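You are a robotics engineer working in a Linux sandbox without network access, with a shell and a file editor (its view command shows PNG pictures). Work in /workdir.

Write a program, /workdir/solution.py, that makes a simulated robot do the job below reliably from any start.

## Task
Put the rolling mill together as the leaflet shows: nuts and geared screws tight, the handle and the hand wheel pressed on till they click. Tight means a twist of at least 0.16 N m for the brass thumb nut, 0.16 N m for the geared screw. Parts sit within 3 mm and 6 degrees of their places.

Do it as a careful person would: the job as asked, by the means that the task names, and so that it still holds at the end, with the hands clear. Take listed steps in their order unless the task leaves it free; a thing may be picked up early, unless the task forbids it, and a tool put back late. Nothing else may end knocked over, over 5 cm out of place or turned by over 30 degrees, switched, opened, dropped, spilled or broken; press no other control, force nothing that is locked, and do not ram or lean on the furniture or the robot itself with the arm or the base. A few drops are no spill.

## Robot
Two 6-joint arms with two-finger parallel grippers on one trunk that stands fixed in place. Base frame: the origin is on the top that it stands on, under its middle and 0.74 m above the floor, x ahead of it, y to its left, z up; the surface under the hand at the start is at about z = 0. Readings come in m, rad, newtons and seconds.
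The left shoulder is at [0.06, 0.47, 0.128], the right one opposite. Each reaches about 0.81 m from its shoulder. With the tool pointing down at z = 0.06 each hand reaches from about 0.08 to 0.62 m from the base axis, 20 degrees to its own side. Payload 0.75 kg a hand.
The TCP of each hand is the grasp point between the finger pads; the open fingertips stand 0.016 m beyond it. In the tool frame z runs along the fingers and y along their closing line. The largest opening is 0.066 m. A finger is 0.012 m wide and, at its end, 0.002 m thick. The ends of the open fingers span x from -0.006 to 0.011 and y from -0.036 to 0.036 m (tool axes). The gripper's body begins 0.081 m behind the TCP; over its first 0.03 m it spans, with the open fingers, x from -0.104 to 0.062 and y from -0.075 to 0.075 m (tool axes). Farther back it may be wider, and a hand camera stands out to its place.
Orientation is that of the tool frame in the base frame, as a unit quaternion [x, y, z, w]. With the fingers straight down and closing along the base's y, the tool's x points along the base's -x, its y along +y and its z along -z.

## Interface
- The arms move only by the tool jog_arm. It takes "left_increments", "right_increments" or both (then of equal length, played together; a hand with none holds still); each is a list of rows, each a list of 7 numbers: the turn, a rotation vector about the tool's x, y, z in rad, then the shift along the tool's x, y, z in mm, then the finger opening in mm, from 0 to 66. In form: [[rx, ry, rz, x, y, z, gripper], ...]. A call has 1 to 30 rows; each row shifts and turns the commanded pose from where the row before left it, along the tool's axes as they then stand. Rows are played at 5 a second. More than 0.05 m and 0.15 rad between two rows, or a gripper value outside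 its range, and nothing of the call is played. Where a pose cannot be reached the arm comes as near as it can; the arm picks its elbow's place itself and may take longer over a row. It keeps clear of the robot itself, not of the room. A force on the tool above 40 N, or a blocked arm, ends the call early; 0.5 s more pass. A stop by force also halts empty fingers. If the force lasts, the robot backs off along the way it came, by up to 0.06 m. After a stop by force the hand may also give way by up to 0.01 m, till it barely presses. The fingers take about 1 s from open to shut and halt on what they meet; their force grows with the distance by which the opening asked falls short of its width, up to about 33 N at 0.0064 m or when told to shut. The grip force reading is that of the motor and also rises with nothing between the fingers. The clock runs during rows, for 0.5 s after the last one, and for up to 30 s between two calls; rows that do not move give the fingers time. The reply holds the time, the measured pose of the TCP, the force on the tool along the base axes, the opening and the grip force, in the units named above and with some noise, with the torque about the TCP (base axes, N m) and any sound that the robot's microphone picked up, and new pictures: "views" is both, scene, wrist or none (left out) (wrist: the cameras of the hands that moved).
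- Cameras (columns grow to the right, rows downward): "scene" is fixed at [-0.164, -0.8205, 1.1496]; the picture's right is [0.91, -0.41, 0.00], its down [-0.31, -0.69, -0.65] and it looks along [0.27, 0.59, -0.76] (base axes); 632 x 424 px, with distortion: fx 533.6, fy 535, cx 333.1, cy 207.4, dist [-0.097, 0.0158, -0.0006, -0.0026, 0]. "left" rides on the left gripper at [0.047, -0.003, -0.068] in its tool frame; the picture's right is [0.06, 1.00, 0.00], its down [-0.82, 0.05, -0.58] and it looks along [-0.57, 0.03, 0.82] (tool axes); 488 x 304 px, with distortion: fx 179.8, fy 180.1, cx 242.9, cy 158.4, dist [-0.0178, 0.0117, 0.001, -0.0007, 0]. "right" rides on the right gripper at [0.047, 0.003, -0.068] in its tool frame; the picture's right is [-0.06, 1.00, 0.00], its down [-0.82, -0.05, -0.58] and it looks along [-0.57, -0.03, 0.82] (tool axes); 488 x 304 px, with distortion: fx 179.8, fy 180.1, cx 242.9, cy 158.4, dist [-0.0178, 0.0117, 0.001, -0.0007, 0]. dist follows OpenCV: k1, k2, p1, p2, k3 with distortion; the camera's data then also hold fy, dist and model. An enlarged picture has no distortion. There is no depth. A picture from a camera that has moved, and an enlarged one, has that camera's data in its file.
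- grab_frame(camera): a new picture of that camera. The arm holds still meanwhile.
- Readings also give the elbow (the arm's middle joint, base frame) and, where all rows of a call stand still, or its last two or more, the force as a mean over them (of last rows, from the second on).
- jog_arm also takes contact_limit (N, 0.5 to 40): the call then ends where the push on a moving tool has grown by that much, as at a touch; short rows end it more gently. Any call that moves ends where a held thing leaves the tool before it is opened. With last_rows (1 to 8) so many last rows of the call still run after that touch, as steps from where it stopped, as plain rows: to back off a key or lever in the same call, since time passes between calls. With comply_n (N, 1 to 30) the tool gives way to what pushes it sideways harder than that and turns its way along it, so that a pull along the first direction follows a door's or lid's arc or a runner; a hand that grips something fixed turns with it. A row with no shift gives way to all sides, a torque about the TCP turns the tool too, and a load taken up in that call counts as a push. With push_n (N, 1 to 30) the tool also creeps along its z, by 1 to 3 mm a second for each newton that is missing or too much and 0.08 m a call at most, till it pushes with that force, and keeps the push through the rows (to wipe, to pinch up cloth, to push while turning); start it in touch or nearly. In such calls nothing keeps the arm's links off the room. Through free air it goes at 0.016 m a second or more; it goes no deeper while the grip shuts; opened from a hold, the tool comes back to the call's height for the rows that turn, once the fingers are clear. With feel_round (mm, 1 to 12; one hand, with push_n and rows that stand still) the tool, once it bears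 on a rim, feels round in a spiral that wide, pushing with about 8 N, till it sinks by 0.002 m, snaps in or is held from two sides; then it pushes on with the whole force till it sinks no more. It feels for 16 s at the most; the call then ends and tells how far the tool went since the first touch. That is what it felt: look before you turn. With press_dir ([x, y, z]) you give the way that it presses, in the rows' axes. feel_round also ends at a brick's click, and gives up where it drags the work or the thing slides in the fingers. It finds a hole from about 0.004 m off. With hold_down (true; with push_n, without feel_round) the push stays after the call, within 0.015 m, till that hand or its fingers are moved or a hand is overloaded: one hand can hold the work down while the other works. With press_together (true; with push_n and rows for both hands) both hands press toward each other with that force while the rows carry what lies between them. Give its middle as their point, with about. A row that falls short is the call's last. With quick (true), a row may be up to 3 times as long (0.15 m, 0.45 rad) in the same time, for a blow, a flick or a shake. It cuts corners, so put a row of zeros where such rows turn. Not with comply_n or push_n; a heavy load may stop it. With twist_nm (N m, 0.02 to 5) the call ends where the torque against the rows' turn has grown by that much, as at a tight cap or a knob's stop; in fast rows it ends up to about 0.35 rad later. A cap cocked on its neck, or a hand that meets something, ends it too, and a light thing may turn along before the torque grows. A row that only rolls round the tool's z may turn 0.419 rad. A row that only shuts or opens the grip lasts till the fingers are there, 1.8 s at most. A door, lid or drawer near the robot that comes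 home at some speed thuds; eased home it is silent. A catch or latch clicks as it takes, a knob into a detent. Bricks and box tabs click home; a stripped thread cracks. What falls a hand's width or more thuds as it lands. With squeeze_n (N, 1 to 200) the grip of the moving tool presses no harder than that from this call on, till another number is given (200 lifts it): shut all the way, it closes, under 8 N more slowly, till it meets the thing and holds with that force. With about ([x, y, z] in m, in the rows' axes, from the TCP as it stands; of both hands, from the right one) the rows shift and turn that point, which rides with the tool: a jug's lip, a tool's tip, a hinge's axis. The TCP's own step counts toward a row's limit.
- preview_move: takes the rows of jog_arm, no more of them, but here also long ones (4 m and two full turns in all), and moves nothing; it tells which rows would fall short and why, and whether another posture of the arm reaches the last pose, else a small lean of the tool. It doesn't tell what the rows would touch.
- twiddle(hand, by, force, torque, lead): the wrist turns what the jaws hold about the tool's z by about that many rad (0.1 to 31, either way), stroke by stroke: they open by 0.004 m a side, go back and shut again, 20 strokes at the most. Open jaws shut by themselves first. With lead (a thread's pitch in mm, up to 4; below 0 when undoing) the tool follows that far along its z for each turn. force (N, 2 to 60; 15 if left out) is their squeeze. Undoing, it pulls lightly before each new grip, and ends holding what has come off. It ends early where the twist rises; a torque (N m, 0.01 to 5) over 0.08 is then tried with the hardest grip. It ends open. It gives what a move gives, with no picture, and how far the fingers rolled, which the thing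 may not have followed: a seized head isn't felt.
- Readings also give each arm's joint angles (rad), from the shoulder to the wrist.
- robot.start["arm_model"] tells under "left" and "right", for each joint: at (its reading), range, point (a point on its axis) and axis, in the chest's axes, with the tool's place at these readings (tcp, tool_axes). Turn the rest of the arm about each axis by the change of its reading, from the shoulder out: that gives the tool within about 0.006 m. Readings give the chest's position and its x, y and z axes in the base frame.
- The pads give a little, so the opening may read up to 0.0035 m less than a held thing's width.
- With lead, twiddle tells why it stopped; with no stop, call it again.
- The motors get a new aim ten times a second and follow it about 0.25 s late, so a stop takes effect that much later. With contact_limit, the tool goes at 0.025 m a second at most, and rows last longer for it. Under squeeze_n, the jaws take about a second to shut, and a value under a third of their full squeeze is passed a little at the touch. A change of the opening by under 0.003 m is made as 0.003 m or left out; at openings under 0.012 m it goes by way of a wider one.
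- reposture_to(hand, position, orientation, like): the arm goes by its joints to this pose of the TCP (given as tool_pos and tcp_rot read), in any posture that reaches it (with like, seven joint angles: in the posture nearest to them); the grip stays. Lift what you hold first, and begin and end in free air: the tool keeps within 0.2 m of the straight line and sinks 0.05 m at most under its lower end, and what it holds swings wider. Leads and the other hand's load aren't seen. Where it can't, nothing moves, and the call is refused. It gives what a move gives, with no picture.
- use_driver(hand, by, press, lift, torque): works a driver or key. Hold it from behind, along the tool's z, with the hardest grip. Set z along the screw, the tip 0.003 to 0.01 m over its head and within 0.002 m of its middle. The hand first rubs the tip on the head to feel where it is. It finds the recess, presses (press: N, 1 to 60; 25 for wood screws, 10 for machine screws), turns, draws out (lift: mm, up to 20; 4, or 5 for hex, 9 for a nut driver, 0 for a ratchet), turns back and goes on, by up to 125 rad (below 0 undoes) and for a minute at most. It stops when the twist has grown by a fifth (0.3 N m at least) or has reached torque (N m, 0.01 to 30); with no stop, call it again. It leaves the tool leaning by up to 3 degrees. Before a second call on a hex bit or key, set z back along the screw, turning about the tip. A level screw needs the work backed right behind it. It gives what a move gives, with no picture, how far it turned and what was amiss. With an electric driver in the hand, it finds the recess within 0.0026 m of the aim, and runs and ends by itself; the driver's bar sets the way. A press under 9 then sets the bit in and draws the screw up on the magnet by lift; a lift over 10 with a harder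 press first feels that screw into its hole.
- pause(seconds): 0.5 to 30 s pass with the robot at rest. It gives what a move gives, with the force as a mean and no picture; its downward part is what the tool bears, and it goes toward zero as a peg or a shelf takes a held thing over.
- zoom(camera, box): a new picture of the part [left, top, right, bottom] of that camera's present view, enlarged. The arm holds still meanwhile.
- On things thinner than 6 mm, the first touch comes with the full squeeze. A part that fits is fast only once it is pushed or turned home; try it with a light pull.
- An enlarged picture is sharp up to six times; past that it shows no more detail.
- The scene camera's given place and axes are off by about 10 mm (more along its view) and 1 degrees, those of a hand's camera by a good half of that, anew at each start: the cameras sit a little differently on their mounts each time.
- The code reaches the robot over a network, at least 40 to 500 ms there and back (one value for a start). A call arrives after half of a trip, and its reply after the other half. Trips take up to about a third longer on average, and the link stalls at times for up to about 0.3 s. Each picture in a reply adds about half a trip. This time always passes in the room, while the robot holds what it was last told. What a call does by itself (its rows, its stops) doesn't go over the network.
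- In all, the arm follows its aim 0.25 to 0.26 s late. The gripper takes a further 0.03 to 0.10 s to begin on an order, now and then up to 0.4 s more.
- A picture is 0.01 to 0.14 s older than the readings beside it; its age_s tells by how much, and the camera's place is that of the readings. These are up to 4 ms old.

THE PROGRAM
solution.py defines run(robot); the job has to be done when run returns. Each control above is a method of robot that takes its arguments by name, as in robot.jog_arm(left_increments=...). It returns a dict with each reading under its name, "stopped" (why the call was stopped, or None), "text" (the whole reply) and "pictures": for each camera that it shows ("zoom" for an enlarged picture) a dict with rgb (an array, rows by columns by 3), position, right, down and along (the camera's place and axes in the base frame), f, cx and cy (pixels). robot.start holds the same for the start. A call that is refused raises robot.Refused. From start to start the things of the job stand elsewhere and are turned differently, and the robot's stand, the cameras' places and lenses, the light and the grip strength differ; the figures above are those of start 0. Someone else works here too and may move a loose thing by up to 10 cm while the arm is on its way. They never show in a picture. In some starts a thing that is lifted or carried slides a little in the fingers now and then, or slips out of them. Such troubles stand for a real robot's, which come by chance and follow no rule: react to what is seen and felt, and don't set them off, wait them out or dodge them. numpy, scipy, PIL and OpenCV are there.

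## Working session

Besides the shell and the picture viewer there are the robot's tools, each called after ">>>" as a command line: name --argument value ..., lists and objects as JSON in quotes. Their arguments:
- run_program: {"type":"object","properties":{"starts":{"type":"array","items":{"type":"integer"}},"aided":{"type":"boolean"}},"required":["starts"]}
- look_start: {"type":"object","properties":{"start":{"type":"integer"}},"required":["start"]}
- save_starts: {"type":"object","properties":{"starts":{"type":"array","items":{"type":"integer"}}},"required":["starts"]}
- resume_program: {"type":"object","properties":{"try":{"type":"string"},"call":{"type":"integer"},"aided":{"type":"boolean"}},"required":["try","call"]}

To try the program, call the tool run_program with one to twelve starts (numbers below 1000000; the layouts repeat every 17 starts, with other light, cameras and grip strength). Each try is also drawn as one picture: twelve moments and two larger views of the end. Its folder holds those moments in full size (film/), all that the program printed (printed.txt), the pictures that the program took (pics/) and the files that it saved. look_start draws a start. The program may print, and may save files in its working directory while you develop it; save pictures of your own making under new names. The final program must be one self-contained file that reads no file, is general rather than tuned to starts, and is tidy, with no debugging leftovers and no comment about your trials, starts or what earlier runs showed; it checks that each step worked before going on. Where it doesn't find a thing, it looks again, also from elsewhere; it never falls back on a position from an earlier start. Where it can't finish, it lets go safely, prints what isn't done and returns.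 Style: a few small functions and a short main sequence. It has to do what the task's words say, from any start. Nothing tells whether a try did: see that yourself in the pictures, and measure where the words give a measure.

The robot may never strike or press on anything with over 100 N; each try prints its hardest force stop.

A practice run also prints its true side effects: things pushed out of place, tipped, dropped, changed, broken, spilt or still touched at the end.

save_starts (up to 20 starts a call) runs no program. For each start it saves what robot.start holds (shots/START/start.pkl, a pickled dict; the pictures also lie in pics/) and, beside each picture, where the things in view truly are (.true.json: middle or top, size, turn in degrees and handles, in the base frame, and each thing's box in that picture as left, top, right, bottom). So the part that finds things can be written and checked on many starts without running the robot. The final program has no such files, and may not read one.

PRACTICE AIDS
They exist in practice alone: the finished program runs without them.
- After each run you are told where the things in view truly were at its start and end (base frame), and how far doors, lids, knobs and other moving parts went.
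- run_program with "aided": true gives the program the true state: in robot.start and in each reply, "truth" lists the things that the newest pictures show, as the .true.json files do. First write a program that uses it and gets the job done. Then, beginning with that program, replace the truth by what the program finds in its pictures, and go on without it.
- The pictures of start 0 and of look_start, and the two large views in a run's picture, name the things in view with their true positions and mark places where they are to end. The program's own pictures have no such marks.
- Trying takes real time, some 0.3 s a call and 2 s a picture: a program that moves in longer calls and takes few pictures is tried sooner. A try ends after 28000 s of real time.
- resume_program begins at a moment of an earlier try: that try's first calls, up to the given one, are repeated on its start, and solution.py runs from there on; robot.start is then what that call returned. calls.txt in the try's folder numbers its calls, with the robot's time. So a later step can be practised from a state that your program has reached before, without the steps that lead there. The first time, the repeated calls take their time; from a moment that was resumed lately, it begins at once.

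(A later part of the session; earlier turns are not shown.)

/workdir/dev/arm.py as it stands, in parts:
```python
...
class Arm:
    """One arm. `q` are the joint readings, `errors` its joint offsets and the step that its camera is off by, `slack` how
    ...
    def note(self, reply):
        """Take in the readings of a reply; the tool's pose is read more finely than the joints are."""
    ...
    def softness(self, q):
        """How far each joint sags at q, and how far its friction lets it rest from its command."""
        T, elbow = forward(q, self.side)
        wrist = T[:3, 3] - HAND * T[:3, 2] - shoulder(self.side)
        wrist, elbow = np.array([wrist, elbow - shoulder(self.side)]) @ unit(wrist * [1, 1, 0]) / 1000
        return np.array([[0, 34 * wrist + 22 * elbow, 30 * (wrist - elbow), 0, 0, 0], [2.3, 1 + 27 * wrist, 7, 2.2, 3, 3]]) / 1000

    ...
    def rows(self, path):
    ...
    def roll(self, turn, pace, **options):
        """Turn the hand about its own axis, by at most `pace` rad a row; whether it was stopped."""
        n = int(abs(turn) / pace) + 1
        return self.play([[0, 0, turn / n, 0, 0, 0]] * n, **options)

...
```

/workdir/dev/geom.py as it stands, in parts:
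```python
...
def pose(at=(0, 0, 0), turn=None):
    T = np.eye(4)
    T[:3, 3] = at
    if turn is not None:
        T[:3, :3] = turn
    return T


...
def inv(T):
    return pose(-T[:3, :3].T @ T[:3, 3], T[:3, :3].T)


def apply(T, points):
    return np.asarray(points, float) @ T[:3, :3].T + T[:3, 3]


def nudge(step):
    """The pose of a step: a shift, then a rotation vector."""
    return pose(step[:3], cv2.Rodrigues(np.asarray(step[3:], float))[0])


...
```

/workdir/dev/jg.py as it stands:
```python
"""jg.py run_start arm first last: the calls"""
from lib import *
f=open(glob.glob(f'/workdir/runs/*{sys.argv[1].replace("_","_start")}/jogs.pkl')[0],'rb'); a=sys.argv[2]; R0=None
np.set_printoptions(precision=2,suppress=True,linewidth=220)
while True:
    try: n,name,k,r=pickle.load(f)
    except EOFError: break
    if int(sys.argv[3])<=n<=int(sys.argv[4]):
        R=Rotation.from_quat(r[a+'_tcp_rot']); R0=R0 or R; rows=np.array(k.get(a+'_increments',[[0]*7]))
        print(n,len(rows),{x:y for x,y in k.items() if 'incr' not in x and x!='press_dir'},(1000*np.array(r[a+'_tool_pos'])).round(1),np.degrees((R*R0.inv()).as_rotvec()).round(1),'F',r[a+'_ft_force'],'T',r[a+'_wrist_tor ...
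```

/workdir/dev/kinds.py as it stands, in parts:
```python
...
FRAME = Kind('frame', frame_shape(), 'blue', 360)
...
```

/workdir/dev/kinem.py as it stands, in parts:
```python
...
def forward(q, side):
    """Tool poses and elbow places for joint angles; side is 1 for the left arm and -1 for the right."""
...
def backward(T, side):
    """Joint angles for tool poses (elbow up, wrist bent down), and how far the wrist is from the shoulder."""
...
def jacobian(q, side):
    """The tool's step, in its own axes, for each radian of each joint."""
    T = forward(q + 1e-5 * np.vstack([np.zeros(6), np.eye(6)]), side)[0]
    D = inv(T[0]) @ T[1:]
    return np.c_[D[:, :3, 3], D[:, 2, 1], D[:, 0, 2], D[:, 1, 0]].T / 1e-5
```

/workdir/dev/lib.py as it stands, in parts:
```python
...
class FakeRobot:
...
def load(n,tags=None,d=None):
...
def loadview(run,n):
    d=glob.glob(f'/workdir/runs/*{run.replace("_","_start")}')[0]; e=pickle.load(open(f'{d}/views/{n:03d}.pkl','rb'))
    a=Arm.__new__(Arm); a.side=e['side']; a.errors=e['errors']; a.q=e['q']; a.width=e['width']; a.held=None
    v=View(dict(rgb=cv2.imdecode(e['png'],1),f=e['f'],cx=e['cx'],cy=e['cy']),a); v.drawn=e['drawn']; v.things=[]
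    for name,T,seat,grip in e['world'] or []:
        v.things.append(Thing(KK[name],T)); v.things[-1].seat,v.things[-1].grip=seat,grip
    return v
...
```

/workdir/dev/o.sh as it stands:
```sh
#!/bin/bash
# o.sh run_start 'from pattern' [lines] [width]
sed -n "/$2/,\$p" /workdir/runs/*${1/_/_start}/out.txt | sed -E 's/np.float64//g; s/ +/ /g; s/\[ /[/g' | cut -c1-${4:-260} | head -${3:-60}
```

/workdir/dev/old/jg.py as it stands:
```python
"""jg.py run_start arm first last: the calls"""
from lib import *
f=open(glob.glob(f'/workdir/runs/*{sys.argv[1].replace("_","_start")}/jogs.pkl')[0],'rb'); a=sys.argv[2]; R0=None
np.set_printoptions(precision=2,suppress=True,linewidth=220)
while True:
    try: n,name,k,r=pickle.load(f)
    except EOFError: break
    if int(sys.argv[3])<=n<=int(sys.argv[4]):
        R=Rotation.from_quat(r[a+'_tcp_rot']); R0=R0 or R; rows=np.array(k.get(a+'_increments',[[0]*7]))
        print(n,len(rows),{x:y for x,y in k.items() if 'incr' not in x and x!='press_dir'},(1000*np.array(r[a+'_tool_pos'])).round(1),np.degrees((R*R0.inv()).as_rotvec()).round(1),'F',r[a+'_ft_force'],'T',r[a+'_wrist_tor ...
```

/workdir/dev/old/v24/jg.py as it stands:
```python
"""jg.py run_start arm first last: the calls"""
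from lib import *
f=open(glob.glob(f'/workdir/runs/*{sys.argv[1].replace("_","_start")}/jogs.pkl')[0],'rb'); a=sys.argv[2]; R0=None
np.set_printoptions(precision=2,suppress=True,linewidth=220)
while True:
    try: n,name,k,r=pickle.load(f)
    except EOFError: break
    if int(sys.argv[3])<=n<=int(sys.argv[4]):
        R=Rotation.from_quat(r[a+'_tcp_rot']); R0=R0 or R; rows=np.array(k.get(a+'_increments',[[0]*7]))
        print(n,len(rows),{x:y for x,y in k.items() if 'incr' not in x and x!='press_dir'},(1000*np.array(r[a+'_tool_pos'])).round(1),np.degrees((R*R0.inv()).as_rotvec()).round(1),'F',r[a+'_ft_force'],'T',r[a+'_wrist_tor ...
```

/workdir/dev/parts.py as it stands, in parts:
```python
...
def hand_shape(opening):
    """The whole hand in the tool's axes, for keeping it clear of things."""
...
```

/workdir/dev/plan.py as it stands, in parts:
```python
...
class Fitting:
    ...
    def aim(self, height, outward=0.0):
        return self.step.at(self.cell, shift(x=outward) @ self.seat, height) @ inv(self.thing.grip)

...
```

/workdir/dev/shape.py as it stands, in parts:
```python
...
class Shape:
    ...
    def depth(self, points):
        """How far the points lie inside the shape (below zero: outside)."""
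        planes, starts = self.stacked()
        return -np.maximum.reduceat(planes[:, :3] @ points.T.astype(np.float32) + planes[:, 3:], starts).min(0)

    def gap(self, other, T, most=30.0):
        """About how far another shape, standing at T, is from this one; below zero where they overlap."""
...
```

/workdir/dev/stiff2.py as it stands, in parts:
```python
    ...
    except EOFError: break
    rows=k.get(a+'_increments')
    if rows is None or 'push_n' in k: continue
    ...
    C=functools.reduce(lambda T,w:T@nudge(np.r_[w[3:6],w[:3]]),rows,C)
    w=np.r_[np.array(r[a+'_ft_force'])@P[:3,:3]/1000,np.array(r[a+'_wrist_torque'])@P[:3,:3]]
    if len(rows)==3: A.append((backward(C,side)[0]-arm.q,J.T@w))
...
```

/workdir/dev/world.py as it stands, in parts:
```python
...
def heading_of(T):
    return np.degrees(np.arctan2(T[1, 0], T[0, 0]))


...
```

View /workdir/pics/m.png

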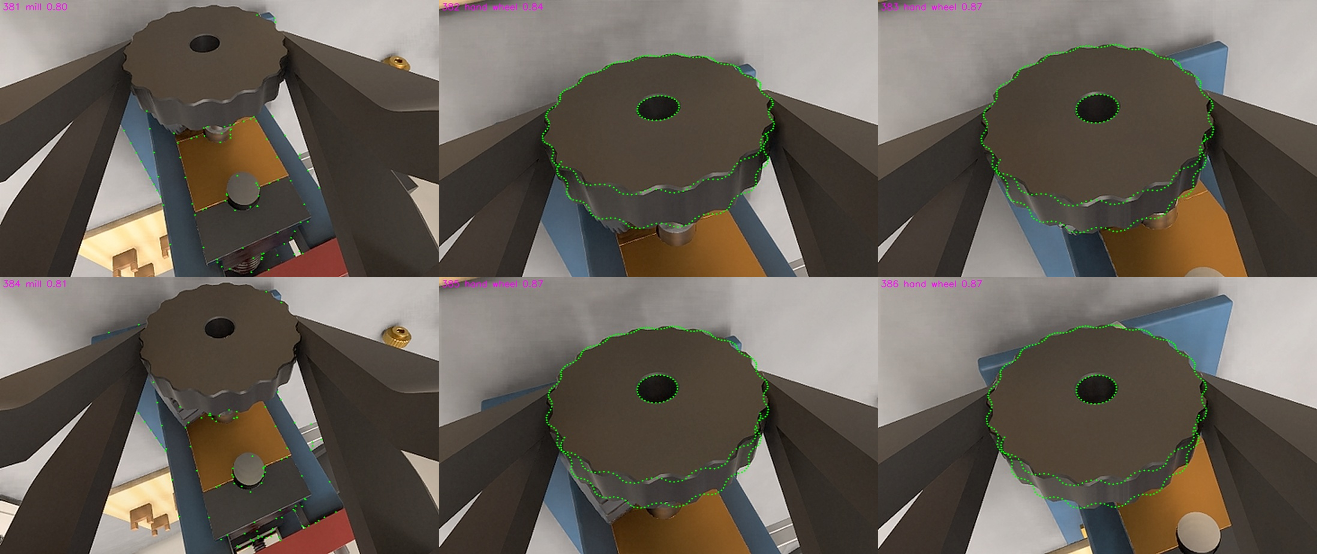

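```bash
cd /workdir/dev; export OMP_NUM_THREADS=1 OPENBLAS_NUM_THREADS=1; python jg.py 026_26 right 1132 1160 | cut -c1-220; cat > t21.py <<'E'
from lib import *
np.set_printoptions(precision=1,suppress=True,linewidth=200)
for n in (382,383,385,386):
    v=loadview('026_26',n); fr=[t for t in v.things if t.kind is FRAME][0]
    tool=forward(v.q+v.arm.errors[:6],v.arm.side)[0]; L=inv(fr.pose)@tool
    print(n,'tool in frame',L[:3,3],'x',L[:3,0].round(2),'z',L[:3,2].round(2),'frame',fr.pose[:3,3],heading_of(fr.pose))
    h=hand_shape(55)
    for t in v.things:
        if t.grip is None:
            g=h.gap(t.kind.shape,inv(tool)@t.pose,40)
            if g<40:
                P=apply(inv(tool)@t.pose,t.kind.shape.skin); k=h.depth(P).argmax()
                print('   ',t.kind.name,round(g,1),'at tool',P[k])
E
python t21.py
```

```text
1132 4 {} [316.  -67.2  68.6] [0. 0. 0.] F [-3.8, -2.9, -0.2] T [0.03, -0.09, 0.02] q [ 0.87  0.56  1.33  0.33  1.38 -0.79] 0.0548 
1135 4 {} [314.2 -67.   65.5] [-0.5  0.9 -0.8] F [-2.2, -3.1, -0.3] T [0.06, -0.11, -0.04] q [ 0.87  0.57  1.33  0.34  1.38 -0.78] 0.0548 
1136 7 {} [317.9 -64.6  66. ] [-1.5  1.2 -1.6] F [-4.8, -11.8, 3.3] T [-0.03, -0.04, -0.05] q [ 0.87  0.59  1.29  0.33  1.41 -0.75] 0.0548 
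1137 4 {} [315.9 -65.3  64.9] [-0.7  0.6 -1.1] F [4.3, 0.5, 0.9] T [-0.2, -0.01, -0.02] q [ 0.87  0.58  1.32  0.34  1.39 -0.77] 0.0548 
1138 6 {} [317.3 -64.5  65.6] [-1.5  1.2 -1.6] F [-4.9, -16.3, 3.9] T [-0.19, -0.05, -0.18] q [ 0.87  0.59  1.29  0.33  1.41 -0.75] 0.0548 
1139 10 {'contact_limit': 16} [329.3 -60.6  66. ] [-1.6  0.6 -3. ] F [0.4, -17.2, 4.3] T [-0.33, -0.06, -0.19] q [ 0.86  0.62  1.24  0.33  1.42 -0.73] 0.0548 
1141 2 {'push_n': 6, 'feel_round': 3} [323.7 -62.3  60.9] [-2.5  1.5 -3.6] F [2.4, -11.9, -3.7] T [-0.16, -0.08, -0.27] q [ 0.86  0.62  1.26  0.33  1.42 -0.72] 0.0548 
1142 4 {'comply_n': 4} [323.7 -62.1  61.8] [-2.5  1.5 -3.6] F [2.7, -14.3, -3.1] T [-0.15, -0.07, -0.33] q [ 0.86  0.62  1.25  0.33  1.42 -0.71] 0.0548 
1143 3 {'contact_limit': 14} [324.  -62.1  65.2] [-2.3  1.1 -3.6] F [6.6, -7.8, -2.3] T [-0.29, 0.02, -0.24] q [ 0.87  0.61  1.26  0.33  1.42 -0.71] 0.0548 
1144 3 {'contact_limit': 14} [323.6 -62.2  63.4] [-2.2  1.2 -3.7] F [2.2, -13.5, -1.2] T [-0.25, -0.16, -0.27] q [ 0.87  0.61  1.26  0.33  1.42 -0.71] 0.0548 
1145 5 {} [308.5 -67.6  63.8] [ 5.   1.6 -1.4] F [5.8, -9.8, -1.4] T [-0.48, -0.04, -0.29] q [ 0.85  0.52  1.44  0.42  1.28 -0.86] 0.0548 
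1146 3 {} [311.  -67.8  65.2] [ 5.9  1.1 -1.1] F [3.9, -10.9, -2.3] T [-0.46, 0.0, -0.25] q [ 0.84  0.51  1.44  0.43  1.27 -0.87] 0.0548 
1149 4 {} [311.6 -68.4  64. ] [ 7.1  1.  -1.2] F [4.8, -9.8, -1.6] T [-0.46, -0.02, -0.22] q [ 0.84  0.5   1.46  0.45  1.25 -0.89] 0.0548 
1150 7 {} [324.2 -65.6  67.3] [ 7.4  0.3 -2.6] F [1.3, -19.4, -0.6] T [-0.31, -0.07, -0.41] q [ 0.82  0.52  1.42  0.44  1.26 -0.88] 0.0548 
1151 7 {} [312.5 -67.8  60.2] [ 6.5  1.3 -1.6] F [5.3, -12.7, -3.3] T [-0.47, -0.02, -0.29] q [ 0.84  0.52  1.45  0.44  1.25 -0.88] 0.0548 
1152 5 {} [311.  -68.   63.8] [ 6.6  1.4 -1.5] F [1.7, -15.6, -3.7] T [-0.36, -0.12, -0.42] q [ 0.84  0.51  1.45  0.44  1.26 -0.88] 0.0548 
1153 12 {'contact_limit': 16} [333.5 -60.8  68.3] [ 6.8  0.  -3.1] F [3.6, -24.6, 0.0] T [-0.37, -0.15, -0.37] q [ 0.82  0.55  1.36  0.42  1.28 -0.85] 0.055 
1154 13 {'contact_limit': 16} [334.2 -58.5  68.5] [ 7.5 -0.3 -3. ] F [9.3, -16.8, 6.9] T [-0.46, -0.44, -0.32] q [ 0.82  0.55  1.36  0.43  1.27 -0.86] 0.0548 
1156 2 {'push_n': 6, 'feel_round': 3} [312.3 -47.7  79.2] [10.1  2.3  1.5] F [-0.1, 3.0, 4.1] T [0.04, 0.11, 0.07] q [ 0.85  0.54  1.36  0.49  1.3  -0.93] 0.0548 
1157 4 {'comply_n': 4} [313.3 -48.5  79.2] [10.2  2.2  1.3] F [0.6, 2.2, 3.4] T [0.05, 0.12, 0.02] q [ 0.84  0.54  1.36  0.49  1.3  -0.93] 0.0548 
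1158 6 {'contact_limit': 16} [316.6 -46.3  79.3] [ 9.7  1.7 -0.8] F [0.6, 1.0, 0.4] T [-0.1, 0.02, 0.06] q [ 0.85  0.54  1.35  0.48  1.29 -0.89] 0.0548 
1160 2 {'push_n': 6, 'feel_round': 3} [318.4 -36.1  85.8] [ 9.2  1.3 -1.6] F [0.1, 0.8, 2.6] T [-0.07, 0.13, 0.03] q [ 0.86  0.56  1.3   0.47  1.31 -0.84] 0.0545 
382 tool in frame [114.2   5.5  69.2] x [ 1.  -0.  -0.1] z [-0.1 -0.3 -0.9] frame [313.4  46.3  -0.5] -90.55176151416289
    frame 22.5 at tool [-75.3   2.5 -69.5]
    parts board 31.2 at tool [ 35.6 -51.   42.1]
    plain roller 21.7 at tool [-23.5   5.6  17.4]
    grooved roller 32.3 at tool [-53.3  12.8 -17.7]
    bridge 24.6 at tool [-124.3   28.6  -67.4]
    tall bearing 32.1 at tool [-57.1  -9.  -18.2]
    short bearing 37.7 at tool [-49.7 -18.5  14.9]
    pressure block 29.9 at tool [-54.9  -8.3 -20.6]
    brass gear 13.4 at tool [-117.9   36.3  -77.8]
    handle 14.4 at tool [-118.4   35.7  -78. ]
383 tool in frame [107.5  18.8  66.6] x [ 1.  -0.1 -0.1] z [-0.1 -0.3 -0.9] frame [313.4  46.3  -0.5] -90.55176151416289
    frame 20.2 at tool [-66.9  20.2 -69.1]
    parts board 32.4 at tool [ 38.5 -51.3  39.4]
    plain roller 12.7 at tool [-16.7  15.7  13.3]
    grooved roller 26.1 at tool [-44.8  29.  -17. ]
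    bridge 21.9 at tool [-46.9  74.3 -33. ]
    tall bearing 27.8 at tool [-49.8   7.5 -17.6]
    geared screw 35.4 at tool [-139.4   57.4  -65. ]
    short bearing 34.1 at tool [-43.4  -2.5  15.5]
    pressure block 22.7 at tool [-47.7  30.7 -28.7]
    brass gear 14.9 at tool [-107.2   34.6  -77.1]
    handle 27.7 at tool [-116.    49.7  -79.1]
385 tool in frame [114.8   0.6  66. ] x [ 1.  -0.1 -0.2] z [-0.2 -0.3 -0.9] frame [313.2  46.6  -0.2] -90.28133768349667
    frame 25.0 at tool [-83.8  -0.4 -65.7]
    parts board 31.0 at tool [ 38.8 -54.6  32.9]
    plain roller 20.2 at tool [-23.7  -7.6  12.9]
    grooved roller 33.8 at tool [-56.7   9.1 -16.2]
    bridge 26.2 at tool [-129.2   27.4  -58.1]
    tall bearing 33.4 at tool [-57.7 -10.6 -16.6]
    pressure block 33.3 at tool [-58.3   6.9 -17.2]
    brass gear 19.8 at tool [-122.9   12.8  -69. ]
    handle 13.2 at tool [-105.2   35.2  -92.1]
386 tool in frame [105.6  23.8  69.4] x [ 1.  -0.1 -0.3] z [-0.3 -0.3 -0.9] frame [313.2  46.6  -0.2] -90.28133768349667
    frame 28.2 at tool [  1.2 -46.   44.2]
    parts board 34.7 at tool [ 47.5 -67.5  29.6]
    plain roller 11.3 at tool [-12.2  19.   19.1]
    grooved roller 32.2 at tool [-45.2  30.6  -6.8]
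    bridge 26.9 at tool [-51.8  73.7 -23.1]
    tall bearing 33.9 at tool [-46.6  10.9  -6.5]
    short bearing 35.9 at tool [-37.5  -0.3  25.4]
    pressure block 27.4 at tool [-52.4  14.7 -23.3]
    brass gear 30.1 at tool [-125.7   54.1  -62.4]
    handle 28.0 at tool [-128.6   50.   -65. ]
```

```bash
cd /workdir; ls runs/026_start26/film | head -20; python - <<'E'
import cv2
im=cv2.imread('/workdir/start0/pics/000_scene.png'); print(im.shape)
cv2.imwrite('/workdir/pics/m.png',cv2.resize(im[40:300,180:520],None,fx=3.6,fy=3.6,interpolation=cv2.INTER_CUBIC))
E
```

```text
00_0s.png
01_83s.png
02_132s.png
03_275s.png
04_553s.png
05_764s.png
06_1015s.png
07_1276s.png
08_1745s.png
09_2394s.png
10_2655s.png
11_3036s.png
(424, 632, 3)
```

View /workdir/pics/m.png

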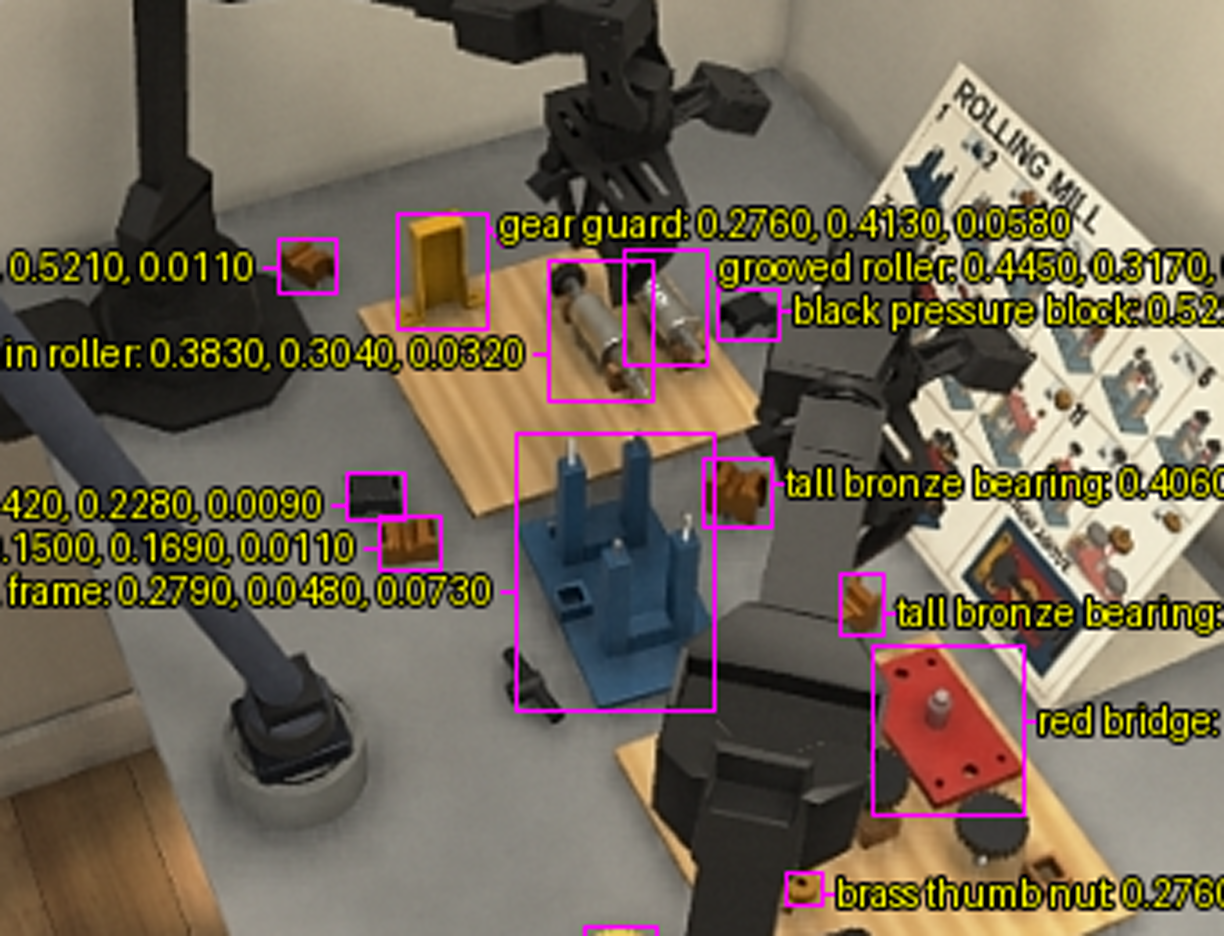

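```bash
cd /workdir/dev; ./o.sh 026_25 'STEP 19' 50 200; echo; ./o.sh 026_28 'STEP 19' 50 200
```

```text
[860 2197s v258] STEP 19
[860 2197s v258] PLAN hand wheel [256. -371. 39.] right 1.2 w 55.6 tilt 15 25 drop 3.5 direct
[863 2210s v259] identify hand wheel ('hand wheel', 0.81, array([2.13, 1.56, 0.05]), 91)
[866 2216s v260] at part 0.83 [-0.3 -0. 0.8 0. -0.4 0.3] [0.5 0.7 0.8]
[867 2217s v260] gripped 54.7 of 55.6 force 32.7
[869 2220s v261] in hand True 0.89 54.7 [0. 0.5 -0. 0.2 -0.1 0. ]
[872 2227s v261] > grab_frame taken
[872 2227s v261] DROPPED hand wheel 3 23 [263. -370. 129.] []
[872 2227s v261] SLIP the hand wheel slipped out of the fingers [287.48 -42.91 61.3 ]
[872 2227s v261] MISHAP the hand wheel slipped out of the fingers [263. -370. 129.]
[878 2240s v263] search 0 [('hand wheel', [248.0, -434.0, 17.0], (0.9), 169)]
[878 2240s v263] PLAN hand wheel [248. -434. 17.] right 4.1 w 55.6 tilt 26 55 drop 0.0 [160.65 -39.6 28. ]
[880 2261s v264] identify hand wheel ('hand wheel', 0.84, array([1.8 , 0.09, 0.29]), 169)
[883 2270s v265] at part 0.82 [0.6 1.1 0.6 -0. 0.1 -0. ] [0.4 0.8 2.1]
[884 2272s v265] gripped 54.7 of 55.6 force 33.1
[886 2275s v266] in hand True 0.9 54.7 [0. 0.4 -0.4 0.2 -0.1 -0. ]
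[892 2290s v267] set down [0.4 0. -0.1 0. -0. 0.8] [0. -3.1 6.3]
[894 2294s v267] PLAN hand wheel [170. -45. 28.] right 2.2 w 55.6 tilt 18 25 drop 3.5 direct
[897 2303s v268] identify hand wheel ('hand wheel', 0.91, array([-1.3 , -0.47, -0.28]), 90)
[901 2311s v269] at part 0.92 [-0.3 0.3 1.3 -0.1 -0.1 0.2] [0.7 0.6 -2.2]
[902 2312s v269] gripped 54.7 of 55.6 force 32.5
[904 2315s v270] in hand True 0.86 54.7 [-0.1 0.5 0.2 0.1 0.1 -0. ]
[908 2324s v272] look (True, True) mill 0.81 [-2. 2.2 0.1 0.2 -0.2 0.4] load 0.86 [0.1 -0. 0. -0. -0.1 -0. ] [33.59 -2.75 -0.07]
[909 2328s v272] near [32.25 -0.58 0.56] 0.27
[910 2330s v272] near [23.37 0.47 0.17] 0.28
[911 2332s v272] sink [11.62 0.31 -0.21] to 12.5 [-1.8 -2.7 -0.3]
[912 2334s v272] sink [2.49 0.2 -0.44] to 2.0 [-1.7 -5.5 1.3]
[913 2337s v272] > jog_arm 
[913 2337s v272] pressed 12 [299.79 -80. 67.1 ] [-2.7 -11.6 -1.5] False
[914 2339s v272] > jog_arm 
[914 2339s v272] pressed 16 [300.15 -79.51 66.69] [-2.2 -18.5 0. ] False
[915 2342s v272] > jog_arm heard: snap
[915 2342s v272] pressed 20 [299.43 -78.13 66.87] [-4.1 -22.8 2.2] True
[921 2350s v274] guesses [(0.8, [0.7, -0.1, 6.5]), (0.79, [0.7, -0.3, 6.6]), (0.79, [0.7, -0.4, 6.7]), (0.41, [1.2, -0.0, 9.1]), (0.3, [1.0, -0.4, 18.6])]
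[921 2350s v274] inspect 0.8 [6.49 -0.92 -0.64] [-2.2 2.1 0. ]
[924 2356s v276] guesses [(0.77, [1.0, -0.8, 6.8]), (0.77, [0.9, -0.9, 6.9]), (0.77, [0.8, -1.2, 7.0]), (0.28, [1.1, -0.4, 19.5]), (0.29, [0.5, -0.2, 19.5])]
[924 2356s v276] inspect 0.77 [6.76 -1.41 -0.14] [-2.2 1.9 0. ]
[924 2356s v276] PLAN hand wheel [300. -82. 57.] right 2.3 w 55.6 tilt 26 25 drop 3.5 direct
[929 2369s v277] at part 0.89 [-0.5 -0.5 0.2 0.2 0.1 0.1] [-0.2 -0.9 -0.4]
[930 2371s v277] gripped 54.7 of 55.6 force 33.2
[932 2374s v278] in hand True 0.83 54.7 [-0.1 -0. -0.5 -0. 0.2 -0. ]
[936 2378s v280] look (True, True) mill 0.79 [0.2 1.7 0.4 0.2 0.1 -0.8] load 0.85 [0.1 0.1 -0.1 0.1 -0.1 -0. ] [30.3 -0.03 0.29]
[937 2382s v280] near [22.85 -0.34 -0.05] 0.4
[938 2384s v280] sink [12.09 -0.05 -0.05] to 12.5 [-1.6 -4.2 0. ]
[939 2386s v280] sink [3.09 0.77 0.05] to 2.0 [-1.1 -4.2 -0.3]
[940 2389s v280] > jog_arm 
[940 2389s v280] pressed 12 [299.07 -80.8 67.69] [-1.9 -11.3 -1.2] False
[941 2391s v280] > jog_arm 
[941 2391s v280] pressed 16 [298.95 -79.8 67.44] [-3.6 -19.1 0.6] False
[942 2394s v280] > jog_arm heard: snap

[1093 2399s v298] STEP 19
[1093 2399s v298] PLAN hand wheel [260. -321. 37.] right 1.2 w 55.6 tilt 17 25 drop 3.5 direct
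[1096 2412s v299] identify hand wheel ('hand wheel', 0.84, array([0.55, 1.14, 0.09]), 91)
[1099 2418s v300] at part 0.81 [-0.6 1.1 0.6 -0.1 -0.1 -0.1] [1.2 0.5 1.4]
[1100 2419s v300] gripped 54.4 of 55.6 force 29.2
[1102 2422s v301] in hand True 0.87 54.4 [-0. -1.2 -0.5 0.2 0. -0. ]
[1106 2429s v303] look (True, True) mill 0.79 [-1.2 0.4 -0.3 0.4 0.2 -0.2] load 0.85 [-0. -0.1 0.2 0. 0.1 -0. ] [33.42 -1.54 0.03]
[1107 2433s v303] near [22.35 -0.79 0.03] 0.12
[1108 2435s v303] sink [12.69 -0.37 -0.02] to 12.5 [-1.4 -3.7 -1.5]
[1109 2437s v303] sink [2.29 -0.56 -0.09] to 2.0 [-1.1 -4.2 -1.8]
[1110 2440s v303] > jog_arm 
[1110 2440s v303] pressed 12 [292.68 -28.31 65.64] [-2.7 -12.4 0. ] False
[1111 2442s v303] > jog_arm 
[1111 2442s v303] pressed 16 [292.6 -27.56 65.67] [-3.3 -17.2 -0.6] False
[1112 2444s v303] > jog_arm heard: snap
[1112 2444s v303] pressed 20 [292.11 -26.03 65.85] [-4.5 -24.2 0.4] True
[1118 2453s v305] guesses [(0.33, [0.4, 0.2, 0.1]), (0.86, [0.9, -0.9, 9.3]), (0.87, [0.9, -1.0, 9.4]), (0.82, [0.8, -1.0, 9.6]), (0.24, [1.0, 0.5, 23.2])]
[1118 2453s v305] inspect 0.87 [9.4 -1.15 -0.23] [-4.4 1.3 -0. ]
[1121 2458s v307] guesses [(0.31, [-0.4, -0.6, -1.2]), (0.85, [1.0, -0.8, 9.6]), (0.85, [0.8, -0.9, 9.7]), (0.46, [0.2, -0.4, 11.2]), (0.23, [0.6, -0.2, 23.2])]
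[1121 2458s v307] inspect 0.85 [9.72 -1.04 -0.14] [-3.6 1.1 -0. ]
[1121 2458s v307] PLAN hand wheel [293. -32. 56.] right 1.6 w 55.6 tilt 27 25 drop 3.5 direct
[1125 2468s v308] at part 0.92 [-0.5 -0.8 -0.3 0.1 -0.1 0.2] [-1.5 -3.9 0.5]
[1126 2470s v308] gripped 54.8 of 55.6 force 29.8
[1128 2473s v309] in hand True 0.88 54.8 [0.1 0. 0.1 1.1 -0.6 -0. ]
[1132 2477s v311] look (True, True) mill 0.78 [0.7 0.3 0.5 0. -0.1 -0.7] load 0.89 [0. -0.1 0.1 -0. 0. 0. ] [31.29 0.1 -0.62]
[1133 2480s v311] near [22.96 -0.25 -0.26] 0.38
[1134 2483s v311] sink [13.58 0.34 -0.12] to 12.5 [-1. -4.5 0.2]
[1135 2484s v311] sink [2.97 0.74 -0.48] to 2.0 [-2.4 -6.3 0. ]
[1136 2487s v311] > jog_arm 
[1136 2487s v311] pressed 12 [291.36 -27.79 67.27] [-1.7 -12.4 -1.2] False
[1137 2489s v311] > jog_arm 
[1137 2489s v311] pressed 16 [291.5 -27.31 67.26] [-3.9 -18.7 -0.5] False
[1138 2492s v311] > jog_arm heard: snap
[1138 2492s v311] pressed 20 [291.51 -26.19 67.44] [-4.8 -25.4 1.3] True
[1144 2500s v313] guesses [(0.8, [0.8, 0.1, 2.1]), (0.81, [0.9, 0.0, 2.1]), (0.32, [0.5, 0.1, 13.4]), (0.32, [0.4, -0.1, 13.6]), (0.22, [0.4, -0.2, 14.3])]
[1144 2500s v313] inspect 0.81 [2.14 -0.93 -0.29] [0.3 0.3 -0. ]
[1144 2500s v313] checkpoint 19
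[1144 2500s v313] cpu 10.0
[1146 2508s v313] END 0 0
```

```bash
cd /workdir/dev; export OMP_NUM_THREADS=1; python jg.py 026_28 right 1108 1116 | cut -c1-200; echo; python jg.py 026_28 right 1135 1142 | cut -c1-200; echo; python jg.py 026_25 right 912 919 | cut -c1-200; for s in 20 21 22 23 27 29 31 33; do echo == $s; ./o.sh 026_$s 'STEP 19' 200 160 | grep -E "snap|inspect|pressed"| tail -4; done
```

```text
1108 7 {'contact_limit': 16} [288.9 -40.5  65.6] [0. 0. 0.] F [-1.4, -3.7, -1.5] T [0.06, -0.03, 0.01] q [ 1.18  0.32  1.76 -0.36  0.71 -0.25] 0.0544 
1109 5 {'contact_limit': 16} [289.  -30.1  65.5] [ 0.1  0.3 -0.1] F [-1.1, -4.2, -1.8] T [0.07, -0.01, 0.03] q [ 1.18  0.35  1.72 -0.35  0.73 -0.24] 0.0544 
1110 8 {'push_n': 12, 'comply_n': 2} [291.  -28.6  65.1] [-1.4  0.3 -0.6] F [-2.7, -12.4, 0.0] T [-0.02, 0.04, 0.13] q [ 1.19  0.37  1.69 -0.35  0.77 -0.25] 0.0544 
1111 8 {'push_n': 16, 'comply_n': 2} [291.  -27.9  65.2] [-2.3  0.5 -1.5] F [-3.3, -17.2, -0.6] T [-0.06, 0.04, 0.09] q [ 1.19  0.38  1.66 -0.35  0.8  -0.24] 0.0544 
1112 8 {'push_n': 20, 'comply_n': 2} [290.6 -26.4  65.5] [-3.1  0.6 -2. ] F [-4.5, -24.2, 0.4] T [0.02, -0.04, 0.17] q [ 1.19  0.39  1.64 -0.36  0.83 -0.23] 0.0544 snap
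1113 4 {'comply_n': 4} [290.6 -26.3  65.5] [-3.1  0.6 -2. ] F [-4.5, -24.1, -0.3] T [-0.01, -0.02, 0.16] q [ 1.19  0.39  1.64 -0.36  0.83 -0.23] 0.0542 
1114 2 {} [283.8 -16.   69.3] [-0.7  1.  -3.5] F [-2.7, -16.0, -2.0] T [0.66, -0.23, -0.18] q [ 1.21  0.39  1.63 -0.35  0.82 -0.17] 0.0656 
1115 6 {} [269.4 -23.9  78.8] [ 2.7 -0.1 -0.1] F [5.4, 11.0, 0.8] T [-0.06, -0.02, 0.2] q [ 1.23  0.31  1.75 -0.36  0.71 -0.18] 0.066 pop
1116 12 {} [267.2 -47.7 155.4] [ 18.1  13.8 -47.7] F [0.1, 0.0, -2.6] T [0.11, -0.03, 0.0] q [ 1.21  0.17  1.66 -0.28  0.97  0.6 ] 0.066 

1135 5 {'contact_limit': 16} [288.8 -31.4  66.7] [0. 0. 0.] F [-2.4, -6.3, 0.0] T [0.09, -0.05, 0.09] q [ 1.19  0.34  1.73 -0.38  0.72 -0.2 ] 0.0548 
1136 8 {'push_n': 12, 'comply_n': 2} [289.7 -28.   66.8] [-1.3  0.2 -0.5] F [-1.7, -12.4, -1.2] T [-0.01, -0.02, 0.11] q [ 1.19  0.36  1.7  -0.38  0.76 -0.2 ] 0.0548 
1137 8 {'push_n': 16, 'comply_n': 2} [289.9 -27.6  66.9] [-2.3  0.4 -1.5] F [-3.9, -18.7, -0.5] T [-0.05, 0.02, 0.09] q [ 1.2   0.37  1.67 -0.38  0.79 -0.19] 0.0548 
1138 8 {'push_n': 20, 'comply_n': 2} [290.  -26.5  67.1] [-2.9  0.4 -1.8] F [-4.8, -25.4, 1.3] T [-0.07, 0.03, 0.17] q [ 1.2   0.38  1.65 -0.38  0.82 -0.19] 0.0548 snap
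1139 4 {'comply_n': 4} [289.5 -26.6  67. ] [-1.8  0.2 -1.7] F [5.0, -3.9, 1.8] T [-0.25, 0.0, -0.06] q [ 1.2   0.37  1.67 -0.39  0.79 -0.17] 0.0548 
1140 2 {} [282.3 -20.1  68.5] [-0.8  0.  -0.8] F [3.8, 1.3, -1.2] T [0.11, -0.04, 0.06] q [ 1.22  0.37  1.68 -0.39  0.77 -0.17] 0.066 
1141 6 {} [256.4 -22.5 103.3] [ 1.   0.5 -0.6] F [2.4, 1.4, -1.5] T [0.18, 0.01, -0.04] q [ 1.26  0.28  1.7  -0.36  0.83 -0.15] 0.066 
1142 11 {} [261.7 -43.5 166.4] [ 18.1  14.  -43.2] F [0.2, 0.9, -1.4] T [-0.01, -0.07, 0.08] q [ 1.22  0.15  1.65 -0.28  0.97  0.55] 0.066 

912 4 {'contact_limit': 16} [300.9 -82.5  64. ] [0. 0. 0.] F [-1.7, -5.5, 1.3] T [0.14, -0.02, 0.03] q [ 1.09  0.23  1.91 -0.29  0.63 -0.43] 0.0547 
913 8 {'push_n': 12, 'comply_n': 2} [300.9 -80.7  64.1] [-1.7 -0.  -0.7] F [-2.7, -11.6, -1.5] T [0.09, 0.0, 0.12] q [ 1.1   0.24  1.88 -0.31  0.68 -0.41] 0.0547 
914 8 {'push_n': 16, 'comply_n': 2} [301.4 -80.2  63.8] [-2.7  0.2 -1.8] F [-2.2, -18.5, 0.0] T [0.0, 0.02, 0.11] q [ 1.11  0.26  1.86 -0.32  0.7  -0.38] 0.0547 
915 8 {'push_n': 20, 'comply_n': 2} [300.7 -78.8  64. ] [-3.4  0.  -2.5] F [-4.1, -22.8, 2.2] T [-0.11, 0.07, 0.19] q [ 1.11  0.26  1.84 -0.34  0.73 -0.36] 0.0547 snap
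916 4 {'comply_n': 4} [300.6 -78.8  64. ] [-3.5  0.  -2.5] F [-3.8, -23.2, 1.9] T [-0.12, 0.01, 0.16] q [ 1.11  0.27  1.84 -0.34  0.73 -0.36] 0.0547 
917 2 {} [293.5 -68.   67.4] [-1.1  0.4 -3.6] F [-0.6, -12.7, -3.0] T [0.49, -0.07, -0.22] q [ 1.14  0.27  1.84 -0.33  0.71 -0.31] 0.0659 
918 6 {} [282.9 -70.7  74.2] [ 2.3 -0.9  0.8] F [15.2, 22.5, -7.5] T [-0.08, 0.56, 0.58] q [ 1.14  0.2   1.92 -0.33  0.61 -0.36] 0.0659 
919 9 {} [ 283.8 -103.   151.5] [ 13.   17.4 -30.6] F [-0.5, 0.3, -2.7] T [0.1, -0.07, 0.01] q [ 1.02  0.02  1.85 -0.    0.87 -0.09] 0.0659 pop
== 20
[1142 2290s v292] pressed 12 [304.35 -42.85 66.63] [-0.8 -9.5 -0.3] False
[1143 2292s v292] > jog_arm heard: snap
[1143 2292s v292] pressed 16 [304.1 -41.62 66.79] [-4.3 -19.6 0.6] True
[1149 2299s v294] inspect 0.82 [2.11 -0.97 -0.51] [0.8 0.6 0. ]
== 21
== 22
[1273 2862s v441] pressed 12 [294.05 -49.63 66.07] [-2.5 -11.6 0.1] False
[1274 2865s v441] > jog_arm heard: snap
[1274 2865s v441] pressed 16 [293.36 -48.28 66.03] [-3.1 -15.8 -1.3] True
[1280 2872s v443] inspect 0.89 [-0.37 0.25 0.03] [0.5 0.4 0. ]
== 23
== 27
== 29
== 31
== 33
```

```bash
cd /workdir/dev; cat stiff2.py | head -40; cat > t22.py <<'E'
from lib import *
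np.set_printoptions(precision=3,suppress=True,linewidth=200)
def calls(run):
    f=open(glob.glob(f'/workdir/runs/*{run.replace("_","_start")}/jogs.pkl')[0],'rb')
    while True:
        try: yield pickle.load(f)
        except EOFError: return
def state(a,r):
    a.note(r); T=forward(a.q,a.side)[0]; R=T[:3,:3]
    W=np.r_[np.array(r[a.name+'_ft_force'])@R/1000, np.array(r[a.name+'_wrist_torque'])@R]
    return a.q.copy(), jacobian(a.q,a.side).T@W
D=[]
for run in sys.argv[1:]:
  for name in ('left','right'):
    a=Arm(FakeRobot(0),name); last=None
    for n,nm,k,r in calls(run):
        if nm!='jog_arm' or name+'_increments' not in k: continue
        q,tau=state(a,r); rows=np.array(k[name+'_increments'])
        if last is not None and not r['stopped'] and not {'push_n','comply_n'}&set(k) and np.abs(rows[:,:6]).sum(0)[3:].max()<25 and np.abs(rows[:,:3]).sum()<0.1:
            cmd=functools.reduce(lambda T,row:T@nudge(np.roll(row[:6],3)),rows,a.aim(last[0]))
            dq=backward(cmd,a.side)[0]+a.softness(q)[0]-q
            D.append(np.r_[dq,tau-last[1]])
        last=q,tau
D=np.array(D); print(D.shape)
for j in range(6):
    x,y=D[:,6+j],D[:,j]; ok=np.ones(len(x),bool)
    for _ in range(4):
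        c=(x[ok]@y[ok])/(x[ok]@x[ok]); e=y-c*x; ok=np.abs(e)<3*e[ok].std()
    print(j,'kp',round(-1/c,1),'resid mrad',round(1000*e[ok].std(),2),'signal',round(1000*y.std(),2),'max',round(1000*np.abs(y).max()),'out',(~ok).sum())
E
export OMP_NUM_THREADS=1 OPENBLAS_NUM_THREADS=1; python t22.py 026_28 026_25; python t22.py 026_20 026_22
```

```text
from lib import *
f=open('/workdir/runs/024_start0/jogs.pkl','rb'); a,side='right',-1; C=None; A=[]
while True:
    try: n,name,k,r=pickle.load(f)
    except EOFError: break
    rows=k.get(a+'_increments')
    if rows is None or 'push_n' in k: continue
    arm=Arm.__new__(Arm); arm.name,arm.side,arm.clicked=a,side,False; arm.note(r); P=forward(arm.q,side)[0]; J=jacobian(arm.q,side)
    if C is None:
        s0=pickle.load(open('/workdir/shots/0/start.pkl','rb')); C=pose(1000*np.array(s0[a+'_tool_pos']),Rotation.from_quat(s0[a+'_tcp_rot']).as_matrix())
    C=functools.reduce(lambda T,w:T@nudge(np.r_[w[3:6],w[:3]]),rows,C)
    w=np.r_[np.array(r[a+'_ft_force'])@P[:3,:3]/1000,np.array(r[a+'_wrist_torque'])@P[:3,:3]]
    if len(rows)==3: A.append((backward(C,side)[0]-arm.q,J.T@w))
A=np.array(A)[:-1]
for j in range(6):
    e,t=A[:,0,j],A[:,1,j]; p=np.polyfit(e,t,1); print(j,p,'std e',e.std().round(4),'std t',t.std().round(3),'res',(t-np.polyval(p,e)).std().round(3))
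(667, 12)
0 kp 1573.2 resid mrad 2.03 signal 3.36 max 32 out 19
1 kp 1994.7 resid mrad 2.41 signal 9.87 max 41 out 102
2 kp 553.5 resid mrad 4.38 signal 5.67 max 26 out 16
3 kp 322.2 resid mrad 2.42 signal 3.32 max 19 out 27
4 kp 3762.5 resid mrad 3.75 signal 4.37 max 26 out 13
5 kp 16.9 resid mrad 5.12 signal 7.3 max 53 out 15
(709, 12)
0 kp 1615.8 resid mrad 2.11 signal 2.66 max 18 out 18
1 kp 712.3 resid mrad 4.71 signal 10.25 max 45 out 82
2 kp 455.0 resid mrad 4.93 signal 7.37 max 57 out 24
3 kp 468.3 resid mrad 2.63 signal 3.45 max 23 out 22
4 kp 2064.5 resid mrad 4.25 signal 5.35 max 29 out 24
5 kp 13.9 resid mrad 5.02 signal 6.95 max 57 out 7
```

```bash
cd /workdir/dev; export OMP_NUM_THREADS=1 OPENBLAS_NUM_THREADS=1; python stiff2.py; cat > t22.py <<'E'
from lib import *
np.set_printoptions(precision=3,suppress=True,linewidth=200)
def calls(d):
    f=open(d+'/jogs.pkl','rb')
    while True:
        try: yield pickle.load(f)
        except EOFError: return
def state(a,r):
    a.note(r); T=forward(a.q,a.side)[0]; R=T[:3,:3]
    W=np.r_[np.array(r[a.name+'_ft_force'])@R/1000, np.array(r[a.name+'_wrist_torque'])@R]
    return a.q.copy(), jacobian(a.q,a.side).T@W, np.array(r[a.name+'_ft_force'])
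D=[]
for run in glob.glob('/workdir/runs/02[36]_*'):
  for name in ('left','right'):
    a=Arm(FakeRobot(0),name); last=None
    for n,nm,k,r in calls(run):
        if nm!='jog_arm' or name+'_increments' not in k: continue
        rows=np.array(k[name+'_increments']); F=np.linalg.norm(r[name+'_ft_force'])
        if last is not None and not r['stopped'] and not {'push_n','comply_n'}&set(k) and np.abs(rows[:,:3]).sum()<0.15 and np.linalg.norm(np.array(r[name+'_ft_force'])-last[name+'_ft_force'])>9:
            q0,t0,_=state(a,last); q,tau,_=state(a,r)
            cmd=functools.reduce(lambda T,row:T@nudge(np.roll(row[:6],3)),rows,forward(q0,a.side)[0])
            D.append(np.r_[backward(cmd,a.side)[0]-q,tau-t0])
        last=r
D=np.array(D); print(D.shape)
for j in range(6):
    x,y=D[:,6+j],D[:,j]; ok=np.ones(len(x),bool)
    for _ in range(4):
        c=(x[ok]@y[ok])/(x[ok]@x[ok]); e=y-c*x; ok=np.abs(e)<3*e[ok].std()
    print(j,'kp',round(-1/c,1),'resid mrad',round(1000*e[ok].std(),2),'signal',round(1000*y.std(),2),'max',round(1000*np.abs(y).max()),'out',(~ok).sum(),'tau',x.std().round(2))
E
python t22.py
```

```text
0 [-57.05   0.11] std e 0.0051 std t 0.405 res 0.283
1 [-56.94  -7.44] std e 0.006 std t 1.114 res 1.06
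2 [-147.31   -1.01] std e 0.0069 std t 1.274 res 0.767
3 [-7.78  0.19] std e 0.0033 std t 0.16 res 0.158
4 [-76.99   0.83] std e 0.0086 std t 1.049 res 0.813
5 [-4.3  -0.04] std e 0.0054 std t 0.042 res 0.034
(1022, 12)
0 kp 977.1 resid mrad 3.32 signal 6.68 max 68 out 37 tau 0.6
1 kp 499.5 resid mrad 19.91 signal 20.87 max 58 out 0 tau 3.34
2 kp 340.6 resid mrad 8.97 signal 13.84 max 68 out 23 tau 3.09
3 kp 183.3 resid mrad 3.87 signal 5.6 max 38 out 30 tau 0.28
4 kp 3309.1 resid mrad 7.81 signal 8.39 max 30 out 15 tau 1.89
5 kp 28.8 resid mrad 4.58 signal 6.87 max 67 out 28 tau 0.07
```

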